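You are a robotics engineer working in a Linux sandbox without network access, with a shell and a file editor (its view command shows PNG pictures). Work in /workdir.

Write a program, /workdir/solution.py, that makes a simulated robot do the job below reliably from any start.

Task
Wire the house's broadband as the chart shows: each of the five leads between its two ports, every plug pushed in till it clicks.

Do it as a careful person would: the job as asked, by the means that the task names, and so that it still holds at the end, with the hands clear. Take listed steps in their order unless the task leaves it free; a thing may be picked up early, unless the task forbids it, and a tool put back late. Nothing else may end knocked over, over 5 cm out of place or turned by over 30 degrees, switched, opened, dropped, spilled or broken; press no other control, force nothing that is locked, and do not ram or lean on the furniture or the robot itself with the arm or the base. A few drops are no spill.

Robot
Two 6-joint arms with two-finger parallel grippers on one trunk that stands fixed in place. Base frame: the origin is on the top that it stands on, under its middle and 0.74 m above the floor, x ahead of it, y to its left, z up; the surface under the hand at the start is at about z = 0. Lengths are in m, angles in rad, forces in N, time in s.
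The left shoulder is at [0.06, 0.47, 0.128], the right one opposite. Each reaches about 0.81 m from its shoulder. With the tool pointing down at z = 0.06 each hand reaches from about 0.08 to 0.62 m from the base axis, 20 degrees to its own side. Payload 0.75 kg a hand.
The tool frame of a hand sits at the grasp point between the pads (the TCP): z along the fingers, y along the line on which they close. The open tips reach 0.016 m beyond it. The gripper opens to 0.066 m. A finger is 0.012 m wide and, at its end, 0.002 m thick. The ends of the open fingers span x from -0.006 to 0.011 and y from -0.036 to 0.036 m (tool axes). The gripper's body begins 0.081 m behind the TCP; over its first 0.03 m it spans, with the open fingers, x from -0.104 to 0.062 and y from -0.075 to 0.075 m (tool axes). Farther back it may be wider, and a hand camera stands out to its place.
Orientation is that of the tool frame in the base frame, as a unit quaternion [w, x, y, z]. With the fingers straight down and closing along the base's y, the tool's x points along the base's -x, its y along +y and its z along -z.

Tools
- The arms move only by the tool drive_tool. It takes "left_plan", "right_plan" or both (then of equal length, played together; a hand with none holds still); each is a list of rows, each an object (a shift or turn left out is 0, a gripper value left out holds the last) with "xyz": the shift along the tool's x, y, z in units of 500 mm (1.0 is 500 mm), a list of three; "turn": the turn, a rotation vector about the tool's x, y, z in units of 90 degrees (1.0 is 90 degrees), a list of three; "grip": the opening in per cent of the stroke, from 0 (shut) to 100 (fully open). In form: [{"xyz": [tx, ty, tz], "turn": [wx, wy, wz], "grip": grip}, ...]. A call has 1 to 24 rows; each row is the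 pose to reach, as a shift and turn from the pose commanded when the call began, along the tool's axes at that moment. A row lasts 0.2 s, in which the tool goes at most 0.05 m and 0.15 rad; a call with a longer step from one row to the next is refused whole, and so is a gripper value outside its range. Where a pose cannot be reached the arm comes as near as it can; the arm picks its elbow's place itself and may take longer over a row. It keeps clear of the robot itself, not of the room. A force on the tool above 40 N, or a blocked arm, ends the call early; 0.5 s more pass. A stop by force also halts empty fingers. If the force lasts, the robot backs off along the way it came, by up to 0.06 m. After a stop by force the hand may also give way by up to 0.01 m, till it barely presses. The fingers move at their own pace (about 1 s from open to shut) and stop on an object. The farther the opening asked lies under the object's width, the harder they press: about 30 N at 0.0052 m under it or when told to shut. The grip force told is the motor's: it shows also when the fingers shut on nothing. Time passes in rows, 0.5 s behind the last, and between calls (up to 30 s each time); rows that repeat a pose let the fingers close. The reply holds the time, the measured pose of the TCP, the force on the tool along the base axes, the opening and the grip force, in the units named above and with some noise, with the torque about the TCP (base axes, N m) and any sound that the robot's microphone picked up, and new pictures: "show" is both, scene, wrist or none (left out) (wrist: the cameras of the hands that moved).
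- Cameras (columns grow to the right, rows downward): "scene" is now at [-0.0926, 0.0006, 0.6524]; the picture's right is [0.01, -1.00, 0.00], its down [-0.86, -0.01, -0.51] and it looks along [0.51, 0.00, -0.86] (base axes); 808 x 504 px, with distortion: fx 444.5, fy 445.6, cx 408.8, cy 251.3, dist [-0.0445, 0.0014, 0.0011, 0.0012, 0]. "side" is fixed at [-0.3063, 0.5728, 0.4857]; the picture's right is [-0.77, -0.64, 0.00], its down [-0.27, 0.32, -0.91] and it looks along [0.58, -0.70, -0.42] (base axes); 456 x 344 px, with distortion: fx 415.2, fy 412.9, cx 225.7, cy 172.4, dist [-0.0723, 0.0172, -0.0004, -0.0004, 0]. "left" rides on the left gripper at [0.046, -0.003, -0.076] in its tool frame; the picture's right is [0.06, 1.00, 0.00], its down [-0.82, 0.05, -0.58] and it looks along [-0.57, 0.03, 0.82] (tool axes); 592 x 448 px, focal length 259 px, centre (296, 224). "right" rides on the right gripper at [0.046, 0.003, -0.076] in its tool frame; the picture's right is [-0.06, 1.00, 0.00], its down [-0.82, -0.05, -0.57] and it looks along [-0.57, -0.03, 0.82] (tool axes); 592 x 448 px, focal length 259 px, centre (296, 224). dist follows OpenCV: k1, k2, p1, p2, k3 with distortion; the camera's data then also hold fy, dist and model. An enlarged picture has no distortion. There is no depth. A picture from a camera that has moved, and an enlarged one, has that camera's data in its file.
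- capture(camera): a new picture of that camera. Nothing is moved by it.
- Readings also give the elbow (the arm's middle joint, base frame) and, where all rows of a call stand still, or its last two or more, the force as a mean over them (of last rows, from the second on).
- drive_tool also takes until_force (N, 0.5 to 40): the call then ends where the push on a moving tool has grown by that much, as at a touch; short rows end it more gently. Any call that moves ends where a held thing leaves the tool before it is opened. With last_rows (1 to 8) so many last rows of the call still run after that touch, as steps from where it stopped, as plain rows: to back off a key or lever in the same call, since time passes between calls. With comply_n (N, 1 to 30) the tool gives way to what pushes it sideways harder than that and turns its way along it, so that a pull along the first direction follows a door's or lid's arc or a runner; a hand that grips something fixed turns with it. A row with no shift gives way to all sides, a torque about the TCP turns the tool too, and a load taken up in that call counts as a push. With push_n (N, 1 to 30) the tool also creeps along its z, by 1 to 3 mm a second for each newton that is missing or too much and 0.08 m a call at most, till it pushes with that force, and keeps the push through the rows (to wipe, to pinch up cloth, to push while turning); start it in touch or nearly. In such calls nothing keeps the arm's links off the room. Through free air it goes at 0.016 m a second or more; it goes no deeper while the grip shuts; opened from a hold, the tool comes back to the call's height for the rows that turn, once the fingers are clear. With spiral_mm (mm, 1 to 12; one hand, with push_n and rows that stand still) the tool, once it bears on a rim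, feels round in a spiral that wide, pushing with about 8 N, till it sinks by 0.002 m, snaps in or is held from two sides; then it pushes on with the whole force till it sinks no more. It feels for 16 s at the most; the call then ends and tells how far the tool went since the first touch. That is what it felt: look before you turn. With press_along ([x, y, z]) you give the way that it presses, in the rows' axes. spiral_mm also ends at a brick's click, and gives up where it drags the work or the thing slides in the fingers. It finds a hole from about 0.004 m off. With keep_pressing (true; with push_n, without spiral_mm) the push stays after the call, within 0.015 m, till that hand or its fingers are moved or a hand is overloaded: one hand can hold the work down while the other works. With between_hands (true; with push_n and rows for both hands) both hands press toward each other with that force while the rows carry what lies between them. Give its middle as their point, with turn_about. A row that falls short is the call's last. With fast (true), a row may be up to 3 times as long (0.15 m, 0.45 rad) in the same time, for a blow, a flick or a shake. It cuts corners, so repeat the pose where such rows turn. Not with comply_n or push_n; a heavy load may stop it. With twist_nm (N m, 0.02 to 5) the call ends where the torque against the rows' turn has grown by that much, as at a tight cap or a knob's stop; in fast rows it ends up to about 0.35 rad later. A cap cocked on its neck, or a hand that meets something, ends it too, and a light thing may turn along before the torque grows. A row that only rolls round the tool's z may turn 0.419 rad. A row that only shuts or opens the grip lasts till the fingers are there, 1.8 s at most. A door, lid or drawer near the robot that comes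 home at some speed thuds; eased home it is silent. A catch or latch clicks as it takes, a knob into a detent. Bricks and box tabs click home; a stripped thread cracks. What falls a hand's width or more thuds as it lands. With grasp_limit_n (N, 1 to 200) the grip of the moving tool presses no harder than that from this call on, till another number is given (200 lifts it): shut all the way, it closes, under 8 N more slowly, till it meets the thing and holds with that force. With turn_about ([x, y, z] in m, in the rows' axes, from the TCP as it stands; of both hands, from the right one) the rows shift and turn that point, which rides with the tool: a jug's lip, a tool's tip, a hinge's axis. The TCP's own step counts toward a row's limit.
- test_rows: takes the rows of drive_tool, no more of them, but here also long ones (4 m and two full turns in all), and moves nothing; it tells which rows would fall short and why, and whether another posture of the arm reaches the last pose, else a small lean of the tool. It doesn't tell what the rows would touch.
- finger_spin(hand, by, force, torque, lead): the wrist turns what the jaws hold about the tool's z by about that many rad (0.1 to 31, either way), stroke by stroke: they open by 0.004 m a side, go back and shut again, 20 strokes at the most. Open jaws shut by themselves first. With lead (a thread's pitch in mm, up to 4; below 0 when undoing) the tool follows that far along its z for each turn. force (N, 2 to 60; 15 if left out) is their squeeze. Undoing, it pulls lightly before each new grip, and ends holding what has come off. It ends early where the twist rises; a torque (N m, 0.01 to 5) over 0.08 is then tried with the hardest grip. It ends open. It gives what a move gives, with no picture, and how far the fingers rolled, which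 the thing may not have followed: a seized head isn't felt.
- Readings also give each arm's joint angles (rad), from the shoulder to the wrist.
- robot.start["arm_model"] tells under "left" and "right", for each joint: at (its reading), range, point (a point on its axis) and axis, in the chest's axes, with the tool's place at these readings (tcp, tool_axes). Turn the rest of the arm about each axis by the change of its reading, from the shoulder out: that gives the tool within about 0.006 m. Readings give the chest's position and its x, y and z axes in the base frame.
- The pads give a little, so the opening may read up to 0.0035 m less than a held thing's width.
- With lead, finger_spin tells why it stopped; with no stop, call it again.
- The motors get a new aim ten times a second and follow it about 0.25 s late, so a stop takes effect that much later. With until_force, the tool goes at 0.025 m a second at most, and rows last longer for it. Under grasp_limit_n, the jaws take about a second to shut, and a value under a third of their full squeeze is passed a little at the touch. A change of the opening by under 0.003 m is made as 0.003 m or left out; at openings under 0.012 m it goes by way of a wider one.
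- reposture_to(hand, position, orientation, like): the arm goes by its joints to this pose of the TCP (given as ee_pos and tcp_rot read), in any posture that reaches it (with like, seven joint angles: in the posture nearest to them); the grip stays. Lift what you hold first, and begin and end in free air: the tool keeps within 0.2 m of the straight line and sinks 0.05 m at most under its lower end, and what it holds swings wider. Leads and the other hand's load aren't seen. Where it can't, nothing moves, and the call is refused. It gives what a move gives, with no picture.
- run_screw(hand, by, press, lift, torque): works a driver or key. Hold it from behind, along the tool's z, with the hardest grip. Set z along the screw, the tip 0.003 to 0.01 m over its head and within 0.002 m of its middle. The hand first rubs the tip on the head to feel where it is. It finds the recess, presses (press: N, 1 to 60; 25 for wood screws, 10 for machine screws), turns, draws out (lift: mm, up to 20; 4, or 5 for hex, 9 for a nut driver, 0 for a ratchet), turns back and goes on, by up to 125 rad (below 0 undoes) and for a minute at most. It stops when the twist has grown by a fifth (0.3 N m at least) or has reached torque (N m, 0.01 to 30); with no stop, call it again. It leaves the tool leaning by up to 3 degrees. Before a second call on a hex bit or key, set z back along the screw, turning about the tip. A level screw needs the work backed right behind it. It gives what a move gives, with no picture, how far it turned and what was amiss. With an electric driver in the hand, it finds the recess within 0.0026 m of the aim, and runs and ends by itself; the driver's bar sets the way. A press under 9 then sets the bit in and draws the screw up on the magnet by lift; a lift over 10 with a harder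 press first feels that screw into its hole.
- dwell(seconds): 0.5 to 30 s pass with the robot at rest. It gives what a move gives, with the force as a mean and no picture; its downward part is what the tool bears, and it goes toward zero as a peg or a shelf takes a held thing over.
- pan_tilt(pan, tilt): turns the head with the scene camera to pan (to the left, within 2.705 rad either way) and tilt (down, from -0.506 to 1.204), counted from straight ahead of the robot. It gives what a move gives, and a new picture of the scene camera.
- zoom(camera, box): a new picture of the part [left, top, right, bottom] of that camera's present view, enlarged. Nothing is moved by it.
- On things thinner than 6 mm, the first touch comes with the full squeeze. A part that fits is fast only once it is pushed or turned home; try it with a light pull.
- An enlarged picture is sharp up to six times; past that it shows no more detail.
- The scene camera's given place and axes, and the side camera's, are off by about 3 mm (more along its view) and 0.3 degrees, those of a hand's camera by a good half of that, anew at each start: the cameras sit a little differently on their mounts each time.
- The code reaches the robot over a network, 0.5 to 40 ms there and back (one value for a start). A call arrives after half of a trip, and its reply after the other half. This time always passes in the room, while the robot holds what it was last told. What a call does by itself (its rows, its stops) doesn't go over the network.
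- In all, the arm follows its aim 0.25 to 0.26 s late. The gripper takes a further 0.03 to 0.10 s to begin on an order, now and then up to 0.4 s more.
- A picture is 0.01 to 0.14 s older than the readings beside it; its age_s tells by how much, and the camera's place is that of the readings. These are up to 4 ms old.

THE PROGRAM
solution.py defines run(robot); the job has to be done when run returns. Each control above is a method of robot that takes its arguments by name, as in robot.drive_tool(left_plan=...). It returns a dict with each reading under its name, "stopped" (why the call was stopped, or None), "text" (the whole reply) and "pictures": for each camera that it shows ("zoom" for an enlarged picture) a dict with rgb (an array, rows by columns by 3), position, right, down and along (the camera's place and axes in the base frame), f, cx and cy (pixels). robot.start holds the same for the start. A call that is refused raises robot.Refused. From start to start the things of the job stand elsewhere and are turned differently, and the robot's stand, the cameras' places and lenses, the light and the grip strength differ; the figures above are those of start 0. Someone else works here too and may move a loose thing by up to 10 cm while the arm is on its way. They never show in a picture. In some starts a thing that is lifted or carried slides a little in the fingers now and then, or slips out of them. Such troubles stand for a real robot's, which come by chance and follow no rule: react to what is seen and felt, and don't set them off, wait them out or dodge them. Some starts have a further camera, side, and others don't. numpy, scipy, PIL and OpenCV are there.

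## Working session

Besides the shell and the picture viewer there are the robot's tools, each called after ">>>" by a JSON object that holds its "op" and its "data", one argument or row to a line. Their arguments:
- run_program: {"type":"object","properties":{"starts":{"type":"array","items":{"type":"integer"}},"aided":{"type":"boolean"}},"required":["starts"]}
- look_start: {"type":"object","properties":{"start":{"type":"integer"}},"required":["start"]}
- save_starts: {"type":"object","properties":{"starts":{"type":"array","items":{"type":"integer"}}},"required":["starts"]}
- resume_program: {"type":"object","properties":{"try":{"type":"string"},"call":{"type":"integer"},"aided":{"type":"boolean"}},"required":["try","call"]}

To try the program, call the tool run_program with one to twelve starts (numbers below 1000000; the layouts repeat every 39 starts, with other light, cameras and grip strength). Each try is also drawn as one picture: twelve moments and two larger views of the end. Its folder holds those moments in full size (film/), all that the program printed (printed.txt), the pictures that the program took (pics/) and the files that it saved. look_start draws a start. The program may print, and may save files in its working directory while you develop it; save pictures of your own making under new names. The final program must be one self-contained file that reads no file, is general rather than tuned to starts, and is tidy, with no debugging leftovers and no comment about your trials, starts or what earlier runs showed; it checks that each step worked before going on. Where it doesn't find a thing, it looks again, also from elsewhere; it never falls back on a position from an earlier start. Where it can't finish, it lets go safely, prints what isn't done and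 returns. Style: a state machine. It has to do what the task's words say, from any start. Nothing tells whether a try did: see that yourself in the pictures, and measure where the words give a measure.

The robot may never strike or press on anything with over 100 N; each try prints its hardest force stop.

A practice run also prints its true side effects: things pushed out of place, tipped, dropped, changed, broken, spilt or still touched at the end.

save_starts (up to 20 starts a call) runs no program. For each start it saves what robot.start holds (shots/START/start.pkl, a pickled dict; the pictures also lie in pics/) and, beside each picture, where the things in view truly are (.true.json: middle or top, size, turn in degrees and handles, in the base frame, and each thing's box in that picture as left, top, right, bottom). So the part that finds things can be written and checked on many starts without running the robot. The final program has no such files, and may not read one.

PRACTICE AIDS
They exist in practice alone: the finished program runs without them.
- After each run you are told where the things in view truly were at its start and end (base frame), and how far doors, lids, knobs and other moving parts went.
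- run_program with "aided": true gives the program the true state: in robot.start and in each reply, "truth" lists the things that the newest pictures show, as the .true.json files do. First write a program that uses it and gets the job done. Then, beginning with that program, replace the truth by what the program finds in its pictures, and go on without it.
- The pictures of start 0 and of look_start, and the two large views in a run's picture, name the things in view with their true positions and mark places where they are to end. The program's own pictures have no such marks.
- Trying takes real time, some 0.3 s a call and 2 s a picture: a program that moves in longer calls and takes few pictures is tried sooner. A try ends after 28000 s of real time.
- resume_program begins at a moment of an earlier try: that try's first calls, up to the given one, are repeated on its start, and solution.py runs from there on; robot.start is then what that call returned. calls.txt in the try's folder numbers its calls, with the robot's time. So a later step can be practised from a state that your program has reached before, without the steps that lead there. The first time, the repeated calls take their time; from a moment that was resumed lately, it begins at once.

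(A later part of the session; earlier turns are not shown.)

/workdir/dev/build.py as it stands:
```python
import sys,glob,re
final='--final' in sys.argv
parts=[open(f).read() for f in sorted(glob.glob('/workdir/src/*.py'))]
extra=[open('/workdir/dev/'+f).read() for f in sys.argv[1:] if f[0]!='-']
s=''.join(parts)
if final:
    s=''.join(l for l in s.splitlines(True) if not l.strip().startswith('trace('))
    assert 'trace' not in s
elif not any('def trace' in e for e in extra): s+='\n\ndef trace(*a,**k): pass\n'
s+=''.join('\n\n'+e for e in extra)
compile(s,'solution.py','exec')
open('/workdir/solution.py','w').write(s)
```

```bash
cd /workdir && cat src/a_geom.py src/e_arm.py
```

```text
"""Wires the broadband board: each of the five leads between the two ports that the chart gives it.

The head camera finds the ports, reads the chart and, before each errand, surveys the table. The Planner
chooses an errand: to wire a plug, or first to lay it clear or draw it out from under other leads. The Job,
a state machine, carries it out. A hand's camera guides the fingers onto the plug and the plug's tip into
its port, and the push grows till the click is heard.
"""

import itertools
from contextlib import suppress
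from dataclasses import dataclass, replace

import cv2
import numpy as np
from scipy import ndimage
from scipy.optimize import linear_sum_assignment
from scipy.spatial.transform import Rotation

MM = 0.001
DEG = np.pi / 180


# ------------------------------------------------------------------ geometry

def rot(vector):
    return Rotation.from_rotvec(vector).as_matrix()


def rotvec(matrix):
    return Rotation.from_matrix(matrix).as_rotvec()


def pose(position=(0, 0, 0), turn=(0, 0, 0)):
    """A 4 x 4 pose from a position and a rotation vector or matrix."""
    T = np.eye(4)
    T[:3, :3] = turn if np.ndim(turn) == 2 else rot(turn)
    T[:3, 3] = position
    return T


def flat_pose(x, y, z, yaw):
    return pose((x, y, z), (0, 0, yaw))


def inv(T):
    return pose(-T[:3, :3].T @ T[:3, 3], T[:3, :3].T)


def move(T, points):
    return np.asarray(points) @ T[:3, :3].T + T[:3, 3]


def difference(A, B):
    """Shift and turn that take pose A to pose B, along the axes of A."""
    D = inv(A) @ B
    return np.r_[D[:3, 3], rotvec(D[:3, :3])]


def stepped(T, step):
    return T @ pose(step[:3], step[3:])


def spread_at(T, spread):
    """The covariance of a small step in one frame, given its spreads in a frame that lies at T in it."""
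    R = T[:3, :3]
    A = np.block([[R, np.cross(T[:3, 3], R.T).T], [np.zeros((3, 3)), R]]) * spread
    return A @ A.T


def heading(way):
    return np.arctan2(way[1], way[0])


def yaw_of(T):
    return heading(T[:3, 0])


def unit(v):
    return v / np.maximum(np.linalg.norm(v, axis=-1, keepdims=True), 1e-12)


def norm(v):
    return np.linalg.norm(v, axis=-1)


def grid(*axes):
    return np.stack(np.meshgrid(*axes, indexing="ij"), -1).reshape(-1, len(axes))


def blur(image, sigma):
    return cv2.GaussianBlur(np.asarray(image, np.float32), (0, 0), sigma)


def logs(rgb):
    return np.log(np.asarray(rgb, np.float32) + 5)


class View:
    """A picture without distortion, and the pose that is read for its camera."""

    def __init__(self, picture):
        self.rgb = np.asarray(picture["rgb"], np.float32)[..., :3]
        self.height, self.width = self.rgb.shape[:2]
        self.f = float(picture["f"])
        self.centre = np.array([picture["cx"], picture["cy"]], float) - 0.5
        axes = np.array([picture["right"], picture["down"], picture["along"]], float).T
        self.T = pose(picture["position"], rot(rotvec(axes)))

    def pixels(self, points):
        """Where points, given in the camera's frame, fall in the picture."""
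        return self.f * points[..., :2] / np.maximum(points[..., 2:], 1e-3) + self.centre

    def inside(self, pixels, margin=1):
        u, v = pixels[..., 0], pixels[..., 1]
        return (u >= margin) & (u <= self.width - 1 - margin) & (v >= margin) & (v <= self.height - 1 - margin)


def sample(image, pixels):
    """Bilinear samples of an image at an array of (column, row) places."""
    flat = np.asarray(pixels, np.float32).reshape(-1, 2)
    padded = np.zeros((-(-len(flat) // 1024) * 1024, 2), np.float32)
    padded[:len(flat)] = flat
    out = cv2.remap(image, padded.reshape(-1, 1024, 2), None, cv2.INTER_LINEAR, borderMode=cv2.BORDER_REPLICATE)
    return out.reshape((-1,) + image.shape[2:])[:len(flat)].reshape(pixels.shape[:-1] + image.shape[2:])


# -------------------------------------------------------------- edge fitting

class Edges:
    """Points on a model's edges: place, direction, the side that counts as outward, the step in
    brightness expected that way (0: any change of colour), how far to search at most, and a tag."""

    def __init__(self):
        self.parts = []

    def line(self, start, end, outward, count, step=0, reach=1.0, tag=0):
        start, end = np.array(start, float), np.array(end, float)
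        places = start + (end - start) * ((np.arange(count) + 0.5) / count)[:, None]
        self.parts.append(np.c_[places, np.tile(np.r_[unit(end - start), outward, step, reach, tag], (count, 1))])

    def table(self):
        return np.vstack(self.parts) if self.parts else np.zeros((0, 12))


def find_edges(view, T, table, reach, hidden=None):
    """Looks across each model edge for the picture's edge. Gives the image normals, the places found,
    which points could be looked at and which of them showed an edge."""
    points = move(T, table[:, :3])
    pixels = view.pixels(points)
    along = unit(view.pixels(move(T, table[:, :3] + 1e-4 * table[:, 3:6])) - pixels)
    normal = along[:, ::-1] * [1, -1]
    outward = view.pixels(move(T, table[:, :3] + 1e-4 * table[:, 6:9])) - pixels
    normal *= np.where((normal * outward).sum(1) < 0, -1, 1)[:, None]
    limit = np.maximum(np.minimum(reach, table[:, 10]) * view.f / points[:, 2].clip(0.02), 1.6)
    half = int(min(limit.max(), 40)) + 3
    offsets = np.arange(-half, half + 1.0)
    lines = pixels[:, None] + offsets[:, None] * normal[:, None]
    profile = sum(sample(view.rgb, lines + k * along[:, None]) for k in (-1.2, 0, 1.2)) / 3
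    slope = ndimage.gaussian_filter1d(profile, 0.8, axis=1, order=1)
    strength = np.where(table[:, 9:10] == 0, norm(slope) / np.sqrt(3), slope.mean(2) * table[:, 9:10])
    peak = np.zeros(strength.shape, bool)
    peak[:, 1:-1] = (strength[:, 1:-1] >= strength[:, :-2]) & (strength[:, 1:-1] > strength[:, 2:])
    peak &= (np.abs(offsets) <= limit[:, None]) & (strength > 1.5)
    merit = np.where(peak, np.sqrt(strength.clip(0)) * np.exp(-0.7 * (offsets / limit[:, None]) ** 2), 0)
    best = merit.argmax(1).clip(1, len(offsets) - 2)
    rows = np.arange(len(table))
    a, b, c = (strength[rows, best + k] for k in (-1, 0, 1))
    shift = offsets[best] + (0.5 * (a - c) / np.minimum(a - 2 * b + c, -1e-6)).clip(-1, 1)
    visible = view.inside(pixels, 3) & (points[:, 2] > 0.02)
    if hidden is not None:
        visible &= sample(hidden, pixels) < 0.5
    return normal, pixels + shift[:, None] * normal, visible, visible & (merit[rows, best] > 0)


class Fit:
    """A model's pose in the camera's frame, and how well the picture bears it out."""

    def __init__(self, T, table, visible, agree, information):
        self.T, self.table, self.visible, self.agree, self.information = T, table, visible, agree, information

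    def share(self, *tags):
        """The share of the visible edge points, of these tags or of all, that lie on edges."""
        chosen = self.visible & (np.isin(self.table[:, 11], tags) if tags else True)
        return (self.agree & chosen).sum() / max(chosen.sum(), 6)

    def count(self, *tags):
        return int((self.agree & np.isin(self.table[:, 11], tags)).sum())


def fit_edges(view, T, model, prior, reaches, hidden=None):
    """Moves the pose T (model to camera) till the edges of model(T) lie on the picture's.
    prior is (pose, spread or covariance of its six coordinates); reaches are search widths in m."""
    mean, spread = prior
    belief = np.linalg.inv(spread) if np.ndim(spread) == 2 else np.diag(1 / np.square(spread))
    for reach in reaches:
        table = model(T)
        normal, found, visible, seen = find_edges(view, T, table, reach, hidden)
        tolerance = max(0.4 * reach * view.f / max(T[2, 3], 0.03), 0.7)
        for _ in range(4):
            points = move(T, table[:, :3])
            error = ((found - view.pixels(points)) * normal).sum(1)
            pull = np.c_[normal, -(normal * points[:, :2]).sum(1) / points[:, 2]] * view.f / points[:, 2:]
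            pull = pull @ T[:3, :3]
            J = np.c_[pull, np.cross(table[:, :3], pull)]
            weight = seen / (1 + (error / tolerance) ** 2) ** 2 / (2 * tolerance) ** 2
            information = J.T @ (J * weight[:, None])
            T = stepped(T, np.linalg.solve(information + belief, J.T @ (weight * error) + belief @ difference(T, mean)))
    error = ((found - view.pixels(move(T, table[:, :3]))) * normal).sum(1)
    return Fit(T, table, visible, seen & (np.abs(error) < 1.5 * tolerance), information)


# ------------------------------------------------------------------- the arms

JOINTS = [0, 1, 3, 4, 5, 6]                                   # the six that move, of the seven that are read
SAG = np.array([0, 24, 17.7, 70, 46, 0]) * 1e-3               # how far a joint gives to its load (rad)
FRICTION = np.array([2.5, 1.9, 8, 3, 3.2, 2.6]) * 1e-3        # how far it trails its aim (rad),
LOADED_FRICTION = np.array([0, 15.6, 0, 0, 0, 0]) * 1e-3      # and how much farther under its load
STIFFNESS = np.array([60, 300, 350, 75, 140, 10])             # N m per rad
MOST_GIVE = 0.069                                             # how far the tool's aim may lie beyond it
FIRM_TOUCH = 12                                               # a force that the joints' friction does not explain
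HAND_MIDDLE = np.array([-0.008, 0, -0.11])                    # where the hand's weight acts, tool frame
OPEN = 0.066
FINGER_TIP = np.array([[8.5, 0, 16], [-1.5, 0, 16]]) * MM     # the corners of a finger's end, tool frame
# Points on the gripper's body, and on it and the half-open fingers, tool frame.
BODY = grid(range(-104, 63, 15), range(-75, 76, 15), [-81]) * MM
HAND = np.r_[BODY, np.array([(x, side * y, z) for z in range(16, -82, -6) for side in (-1, 1)
                             for x in np.linspace(-4.3 + 0.17 * z, 10.1 - 0.1 * z, 3)
                             for y in np.linspace(13, 13 + np.interp(z, [-81, -30, 16], [45, 38, 2]), 7)]) * MM]


class Trouble(Exception):
    """A step did not work."""


class Stopped(Trouble):
    """The robot ended a move early."""


def tool_turn(lean):
    """The tool's axes with the fingers down and leaning forward by this angle."""
    return rot((0, -lean, 0)) @ np.diag([-1.0, 1.0, -1.0])


def above(T, height):
    return pose((0, 0, height)) @ T


def behind_tool(T, distance):
    return T @ pose((0, 0, -distance))


def line(start, end, pace):
    """The poses after start on the straight way to end, at most pace apart."""
    step = difference(start, end)
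    rows = int(max(1, np.ceil(norm(step[:3]) / pace), np.ceil(norm(step[3:]) / min(0.14, 4.5 * pace))))
    return [stepped(start, step * k / rows) for k in range(1, rows + 1)]


def finger_edges(width):
    """The outline of the fingers' ends, as the hand's camera sees it."""
    edges, y = Edges(), width / 2 / MM + 0.15
    for s in (-1, 1):
        scale = np.array([1, s, 1]) * MM
        edges.line(scale * [7.5, y, 16], scale * [-0.5, y, 16], (0, -s, 0), 10, 1)
        edges.line(scale * [-1.8, y, 14], scale * [-5.25, y, -6], (-1, 0, 0), 12, 1)
        edges.line(scale * [8.7, y + 3.6, 14], scale * [10.1, y + 14.8, 0], (1, 0, 0), 12, 1)
    return edges.table()


class Chain:
    """The kinematics of an arm."""

    def __init__(self, model, chest):
        self.at = np.array(model["at"])[JOINTS]
        self.limits = np.array(model["range"])[JOINTS]
        self.points = move(chest, np.array(model["point"])[JOINTS])
        self.axes = unit(np.array(model["axis"])[JOINTS]) @ chest[:3, :3].T
        self.tool = chest @ pose(model["tcp"], rotvec(np.array(model["tool_axes"]).T))
        self.wrist = move(inv(self.tool), self.points[4])
        self.span = norm(np.diff(self.points[[1, 2, 4]], axis=0)).sum()

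    def forward(self, q):
        """The tool's pose, the joints' axes and a point on each."""
        T, axes, points = np.eye(4), [], []
        for turn, axis, point in zip(rot(self.axes * (q - self.at)[:, None]), self.axes, self.points):
            axes.append(T[:3, :3] @ axis)
            points.append(move(T, point))
            T = T @ pose(point - turn @ point, turn)
        return T @ self.tool, np.array(axes), np.array(points)

    def inverse(self, T, q):
        """The joint angles for a pose, found from q on, or None."""
        for _ in range(40):
            now, axes, points = self.forward(q)
            error = np.r_[T[:3, 3] - now[:3, 3], rotvec(T[:3, :3] @ now[:3, :3].T)]
            if norm(error) < 1e-5:
                return q
            J = np.c_[np.cross(axes, now[:3, 3] - points), axes].T
            step = np.linalg.solve(J.T @ J + 1e-4 * np.eye(6), J.T @ error)
            q = (q + step * min(1, 0.4 / norm(step))).clip(*self.limits.T)
        return None

    def lead(self, q, way, push=None):
        """How far the motors must aim beyond q for the joints to get there, each turning its way (-1 to 1).
        push is a point in the tool's frame and the force that it is to press with."""
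        tool, axes, points = self.forward(q)
        elbow, wrist, hand = (np.cross(axes, place - points)[:, 2]
                              for place in (points[2], points[4], move(tool, HAND_MIDDLE)))
        load = 0.5 * elbow * (np.arange(6) < 2) + 0.5 * wrist + hand
        torque = 0 if push is None else np.cross(axes, move(tool, push[0]) - points) @ push[1]
        return SAG * load + way * (FRICTION + LOADED_FRICTION * np.abs(load)) + torque / STIFFNESS

    def ease(self, T):
        """From 0 to 1: how far a pose lies from a stretched arm, a straight wrist, the joints' ends and the trunk."""
        wrist, shoulder = move(T, self.wrist), self.points[1]
        stretch = (self.span - norm(wrist - shoulder) - 0.006) / 0.03
        room = min(norm(wrist[:2] - FEET[0]) - 0.15, norm((wrist - shoulder)[:2]) - 0.135,
                   norm((move(T, BODY) - shoulder)[:, :2]).min() - 0.1) / 0.04
        if min(stretch, room) <= 0:
            return 0.0
        q = self.inverse(T, self.at)
        if q is None:
            return 0.0
        ends = (np.abs(q[:, None] - self.limits).min() - 0.08) / 0.2
        return float(np.clip(min(stretch, room, ends, (q[4] - 0.08) / 0.3), 0, 1))


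class Arm:
    """One arm. Poses passed in and out are true ones: the readings, corrected by what the hand's camera has seen."""

    def __init__(self, robot, side):
        self.robot, self.side = robot, side
        self.sign = 1 if side == "left" else -1
        start = robot.start
        self.chain = Chain(start["arm_model"][side], pose(start["chest position"], np.array(start["chest axes"]).T))
        self.offset, self.twist, self.clicked = np.zeros(3), np.eye(3), False
        self.note(start)
        self.aim, self.aim_lost = self.read, True
        self.wide = View(start["pictures"][side])
        self.mount = self.camera = inv(self.read) @ self.wide.T
        self.white = None

    def note(self, reply):
        side = self.side
        w, x, y, z = reply[side + "_tcp_rot"]
        self.reply = reply
        self.clicked |= any(line.startswith("heard") and "snap" in line for line in reply["text"].splitlines())
        self.read = pose(reply[side + "_ee_pos"], Rotation.from_quat([x, y, z, w]).as_matrix())
        self.force = np.array(reply[side + "_wrist_force"], float)
        self.width = reply[side + "_gripper_width"]
        self.q = np.array(reply[side + "_joint angles"])[JOINTS]

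    def true(self, T):
        return pose(T[:3, 3] + self.offset, T[:3, :3] @ self.twist)

    def as_read(self, T):
        return pose(T[:3, 3] - self.offset, T[:3, :3] @ self.twist.T)

    @property
    def tool(self):
        return self.true(self.read)

    def correct(self, view, truly):
        """Takes note that the camera truly was at this pose when it took the picture."""
        read, tool = self.as_read(view.T @ inv(self.camera)), truly @ inv(self.camera)
        self.offset, self.twist = tool[:3, 3] - read[:3, 3], rot(rotvec(read[:3, :3].T @ tool[:3, :3]))

    def ease(self, *poses):
        least = 1.0
        for T in poses:
            least = least and min(least, self.chain.ease(self.as_read(T)))
        return least

    def drive(self, aims, opening=None):
        """Sends the motors through these aims (as read)."""
        aims = [aim for a, b in zip([self.aim] + aims, aims) for aim in line(a, b, 0.048)]
        for first in range(0, len(aims), 24):
            rows = []
            for aim in aims[first:first + 24]:
                step = difference(self.aim, aim)
                rows.append({"xyz": (step[:3] / 0.5).tolist(), "turn": (step[3:] / (np.pi / 2)).tolist()})
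                if opening is not None:
                    rows[-1]["grip"] = float(np.clip(100 * opening / OPEN, 0, 100))
            self.note(self.robot.drive_tool(**{self.side + "_plan": rows}))
            self.aim = aim
            if self.reply["stopped"] or "out of reach" in self.reply["text"]:
                self.aim_lost = True
                trace("stopped", self.reply["stopped"])
                raise Stopped(f"the {self.side} arm {self.reply['stopped'] or 'fell short of its aim'}")

    def go(self, *targets, pace=0.03, opening=None, push=None):
        """Moves in straight lines through the targets, with the motors' aims making up for sag and friction."""
        if self.aim_lost:
            self.relax()
        aims, start, q = [], self.read, self.q
        for target in map(self.as_read, targets):
            places = [start] + line(start, target, pace)
            postures = []
            for place in places:
                q = self.chain.inverse(place, q)
                if q is None:
                    raise Trouble(f"the {self.side} arm does not reach that far")
                postures.append(q)
            ways = (np.diff(postures, axis=0) * len(places) / 0.002).clip(-1, 1)
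            aims += [self.chain.forward(q + self.chain.lead(q, way, push))[0]
                     for q, way in zip(postures, [0.8 * ways[0], *ways])]
            start = target
        self.drive(aims + aims[-1:], opening)

    def settle(self, target, tolerance, **options):
        """Goes to a pose; where something light holds the tool off it, aims a little beyond.
        Gives what it is still off by."""
        beyond = np.zeros(3)
        for _ in range(3):
            self.go(pose(beyond) @ target, **options)
            error = (self.tool - target)[:3, 3]
            if norm(error) < tolerance or self.force @ unit(error) > FIRM_TOUCH:
                break
            beyond = (beyond - 0.8 * error).clip(np.array([-6, -6, -3]) * MM, 6 * MM)
        return error

    def relax(self):
        """Takes all push off the tool where it stands. After this the motors' aim is known again."""
        q = self.chain.inverse(self.read, self.q)
        q = self.q if q is None else q
        like = np.zeros(7)
        like[JOINTS] = q + self.chain.lead(q, 0)
        aim = self.chain.forward(like[JOINTS])[0]
        orientation = np.roll(Rotation.from_matrix(aim[:3, :3]).as_quat(), 1)
        with suppress(self.robot.Refused):  # close to the robot's body, where the arm halts without any push
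            self.note(self.robot.reposture_to(hand=self.side, position=aim[:3, 3].tolist(),
                                              orientation=orientation.tolist(), like=like.tolist()))
        self.aim, self.aim_lost = aim, False

    def grip(self, opening):
        self.drive([self.aim], opening)

    def press(self, targets, point, force):
        """Moves slowly through the targets while a point, given in the tool's frame, presses with this force,
        or with as much of it as the soft joints allow."""
        rest, loaded = (self.chain.forward(self.q + self.chain.lead(self.q, 0, push))[0]
                        for push in (None, (point, force)))
        self.go(*targets, pace=3 * MM, push=(point, force * MOST_GIVE / max(norm((loaded - rest)[:3, 3]), MOST_GIVE)))

    def park(self):
        """Goes up and aside, out of the head camera's view of the table."""
        self.go(pose((0.24, self.sign * 0.45, 0.22), tool_turn(0)), opening=OPEN)
        self.aim_lost = True  # the other arm's calls may set this one's aim anew

    def look(self, at, zoom):
        """A picture of the hand's camera, enlarged about a point, with the mask of what the fingers hide."""
        size = np.array([self.wide.width, self.wide.height])
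        half = size / (2 * zoom)
        middle = self.wide.pixels(move(inv(self.tool @ self.camera), at)).clip(half, size - half)
        box = np.r_[middle - half, middle + half].round().astype(int).tolist()
        view = View(self.robot.zoom(camera=self.side, box=box)["pictures"]["zoom"])
        view.T = self.true(view.T @ inv(self.mount)) @ self.camera
        hidden = np.zeros((view.height, view.width), np.uint8)
        inner = self.width / 2 / MM + 0.2
        finger = np.array([[9, inner, 16.3], [-1.8, inner, 16.3], [-16.5, inner, -70], [-16.5, inner + 200, -70],
                           [15, inner + 47, -40]]) * MM
        for s in (-1, 1):
            corners = view.pixels(move(inv(self.camera), finger * [1, s, 1]))
            cv2.fillPoly(hidden, [corners.round().astype(np.int32)], 1)
        return view, hidden.astype(np.float32)

    def colour_held(self, expected):
        """The colour of the cord between the shut fingers. A grey one cannot be told from them."""
        view, _ = self.look(move(self.tool, FINGER_TIP[0]), 3.5)
        between = grid(range(0, 11), [-0.7, 0, 0.7], range(6, 16)) * MM
        tones, _ = Tones(view, self.white, 0.1).at(inv(self.camera), between)
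        shares = {colour: likeness(tones, colour).mean() * (colour != "grey") + 0.2 * (colour == expected)
                  for colour in HUES}
        trace("pinch", expected, {k: round(float(v), 2) for k, v in shares.items()}, view=view)
        return max(shares, key=shares.get)

    def find_fingers(self):
        """Finds how the camera sits on the hand, from where it sees the open fingers; tells whether it could."""
        view, _ = self.look(move(self.tool, FINGER_TIP[1]), 1.8)
        table, given = finger_edges(self.width), inv(self.mount)
        fit = fit_edges(view, given, lambda _: table, (given, np.full(6, 0.003)), np.array([7, 5, 3, 2, 1.5, 1]) * MM)
        trace("fingers", self.side, fit.share(), difference(given, fit.T), view=view, fits=[fit])
        if fit.share() > 0.75:
            self.camera = inv(fit.T)
        return fit.share() > 0.75
```

```bash
cd /workdir && python3 dev/build.py tr.py && cp -r src dev/src_073 && python3 -c "import solution" && cat dev/sum.py && cat dev/tr.py | head -80
```

```text
import sys,glob,re,os,collections
for run in sorted(glob.glob(f'/workdir/runs/{sys.argv[1]}_*'),key=lambda r:int(r.split('start')[-1])):
    L=open(run+'/log.txt').read().split('\n');out=[];cur=None
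    for l in L:
        m=re.match(r'([\d.]+) step (\w+) (.*) (left|right) (\w+) ?(\S*)',l)
        if m: cur=[f"{float(m[1]):.0f}:{m[2][:3]}>{m[3].replace(' ','').replace('ROOM','R').replace('LAN','L')}{m[4][0]}"+('*%s%d'%(m[5],1000*float(m[6] or 0)) if m[5] not in('False','wire') else '')];out.append(cur)
        elif cur is None:
            if 'trouble' in l: out.append([l])
        elif 'overturned' in l: cur.append('OVER')
        elif ' try [' in l: cur.append('t')
        elif re.search(r' in [\d.]+ \[',l): cur.append('i')
        elif ' push ' in l: cur.append('p')
        elif ' relaxed ' in l and 'True' in l: cur.append('P')
        elif 'trouble' in l: cur.append('!'+l.split()[2]+':'+l.split()[-1])
        elif 'stopped stopped' in l and 'sank' not in l: cur.append('S')
    n=sum('P' in c for c in out)
    print(run.split('_')[-1],n,'of',len(out),'|',' '.join(c[0]+'='+''.join(c[1:]) for c in out if len(sys.argv)>2 or not re.fullmatch('ti+p*P',''.join(c[1:]))))
import pickle,time,re
np.set_printoptions(precision=2,suppress=True,linewidth=250)
LOG=open('log.txt','w');NS=[0];NOW=[0.]
def _f(a):
    if isinstance(a,np.ndarray) and a.shape==(6,): return '['+' '.join('%.1f'%v for v in np.r_[a[:3]*1000,a[3:]/DEG])+']'
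    if isinstance(a,(float,np.floating)): return '%.3g'%a
    return str(a)
def trace(tag,*a,view=None,fits=(),survey=None,steps=(),**k):
    s=''
    if tag=='way': return
    if tag=='nudge':
        print('      %.1f nudge'%NOW[0],*['['+' '.join('%.1f'%v for v in x*1000)+']' for x in a],file=LOG,flush=True);return
    if view is not None:
        im=np.ascontiguousarray(view.rgb[...,::-1].astype(np.uint8))
        for fit in fits:
            px=view.pixels(move(fit.T,fit.table[:,:3]))
            for p,v,g in zip(px,fit.visible,fit.agree):
                if abs(p).max()<5000: cv2.circle(im,(int(p[0]*8),int(p[1]*8)),8,(0,255,0) if g else (255,0,255) if v else (255,128,0),-1,cv2.LINE_AA,3)
        NS[0]+=1;s='s%03d'%NS[0];cv2.imwrite('%s_%s.jpg'%(s,tag),im,[1,80])
    if survey is not None:
        im=np.zeros(survey.places.shape,np.float32)
        for j,t in enumerate(survey.tones):
            m=sample(t.view.rgb,t.view.pixels(move(inv(t.view.T),survey.places)))
            use=(survey.source==j)|((survey.source<0)&t.view.inside(t.view.pixels(move(inv(t.view.T),survey.places))))
            im[use]=m[use]
        im=np.ascontiguousarray(im[::-1,::-1,::-1].astype(np.uint8))
        P=lambda p:(int((survey.ys[-1]-p[1])*1000),int((survey.xs[-1]-p[0])*1000))
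        for c,ps in survey.plugs.items():
            for p in ps:
                cv2.line(im,P(move(p.T,[.013,0,0])),P(move(p.T,[.03,0,0])),(255,0,255),1);cv2.putText(im,'%d'%(p.score*100),P(move(p.T,[.04,0,0])),0,.35,(0,0,0),1)
        for t in steps[:14]:
            if t.behind: cv2.circle(im,P(t.spot[:3,3]),2,(255,255,255),-1)
        NS[0]+=1;s='s%03d'%NS[0];cv2.imwrite('%s_%s.jpg'%(s,tag),im[90:,60:-60],[1,85])
        a=[' | '.join('%s>%s %s%d %.1f'%(t.end.colour[:4],t.end.port,t.errand,t.behind*1000,t.cost) for t in steps[:12])]
    print(('' if tag in('state','step','trouble') else '   ')+'%.1f'%NOW[0],tag,*map(_f,a),s,file=LOG,flush=True)
_note=Arm.note
def _n(self,reply):
    _note(self,reply);NOW[0]=reply['time_s']
    for l in reply['text'].split('\n'):
        if not re.match(r'(left_|right_|time_s|chest|head p|left joints|right joints|stops so|stopped in|$)',l) and NOW[0]>0: trace('text',l[:200])
Arm.note=_n
_go=Arm.go
def _g(self,*t,**k):
    q0=self.q;r=_go(self,*t,**k);c=self.chain
    q=c.inverse(self.read,self.q);qt=c.inverse(self.as_read(t[-1]),self.q);qa=c.inverse(self.aim,self.q)
    if q is not None and qt is not None and qa is not None:
        F=lambda x:'['+' '.join('%.0f'%v for v in x*1000)+']'
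        print('      %.1f go'%NOW[0],self.side[0],'moved',F(q-q0),'err',F(q-qt),'lead',F(qa-q),'tcp',F((self.tool-t[-1])[:3,3]),'q',np.round(q,2),file=LOG,flush=True)
    return r
Arm.go=_g

def _dump(name):
    f=globals()[name]
    def g(tones,*a):
        v=tones.view
        pickle.dump(dict(name=name,png=cv2.imencode('.png',v.rgb.astype(np.uint8))[1],f=v.f,centre=v.centre,T=v.T,hidden=None if tones.hidden is None else cv2.imencode('.png',tones.hidden.astype(np.uint8))[1],white=WH[0],args=a),open('s%03d.pkl'%(NS[0]+1),'wb'))
        return f(tones,*a)
    globals()[name]=g
WH=[0];_ti=Tones.__init__
def _t(self,view,white,*a): WH[0]=white;_ti(self,view,white,*a)
Tones.__init__=_t
for n in ('find_lying','find_held','find_cord'): _dump(n)
_ns=Planner.next_step
def _x(self,table):
    pickle.dump(dict(views=[dict(png=cv2.imencode('.png',t.view.rgb.astype(np.uint8))[1],f=t.view.f,centre=t.view.centre,T=t.view.T) for t in table.tones],board=self.board,chart=self.chart,wired=self.wired,tried=self.tried,overturned=self.overturned,cal=[(a.offset,a.twist) for a in self.arms]),open('s%03d.pkl'%(NS[0]+1),'wb'))
    return _ns(self,table)
Planner.next_step=_x
```

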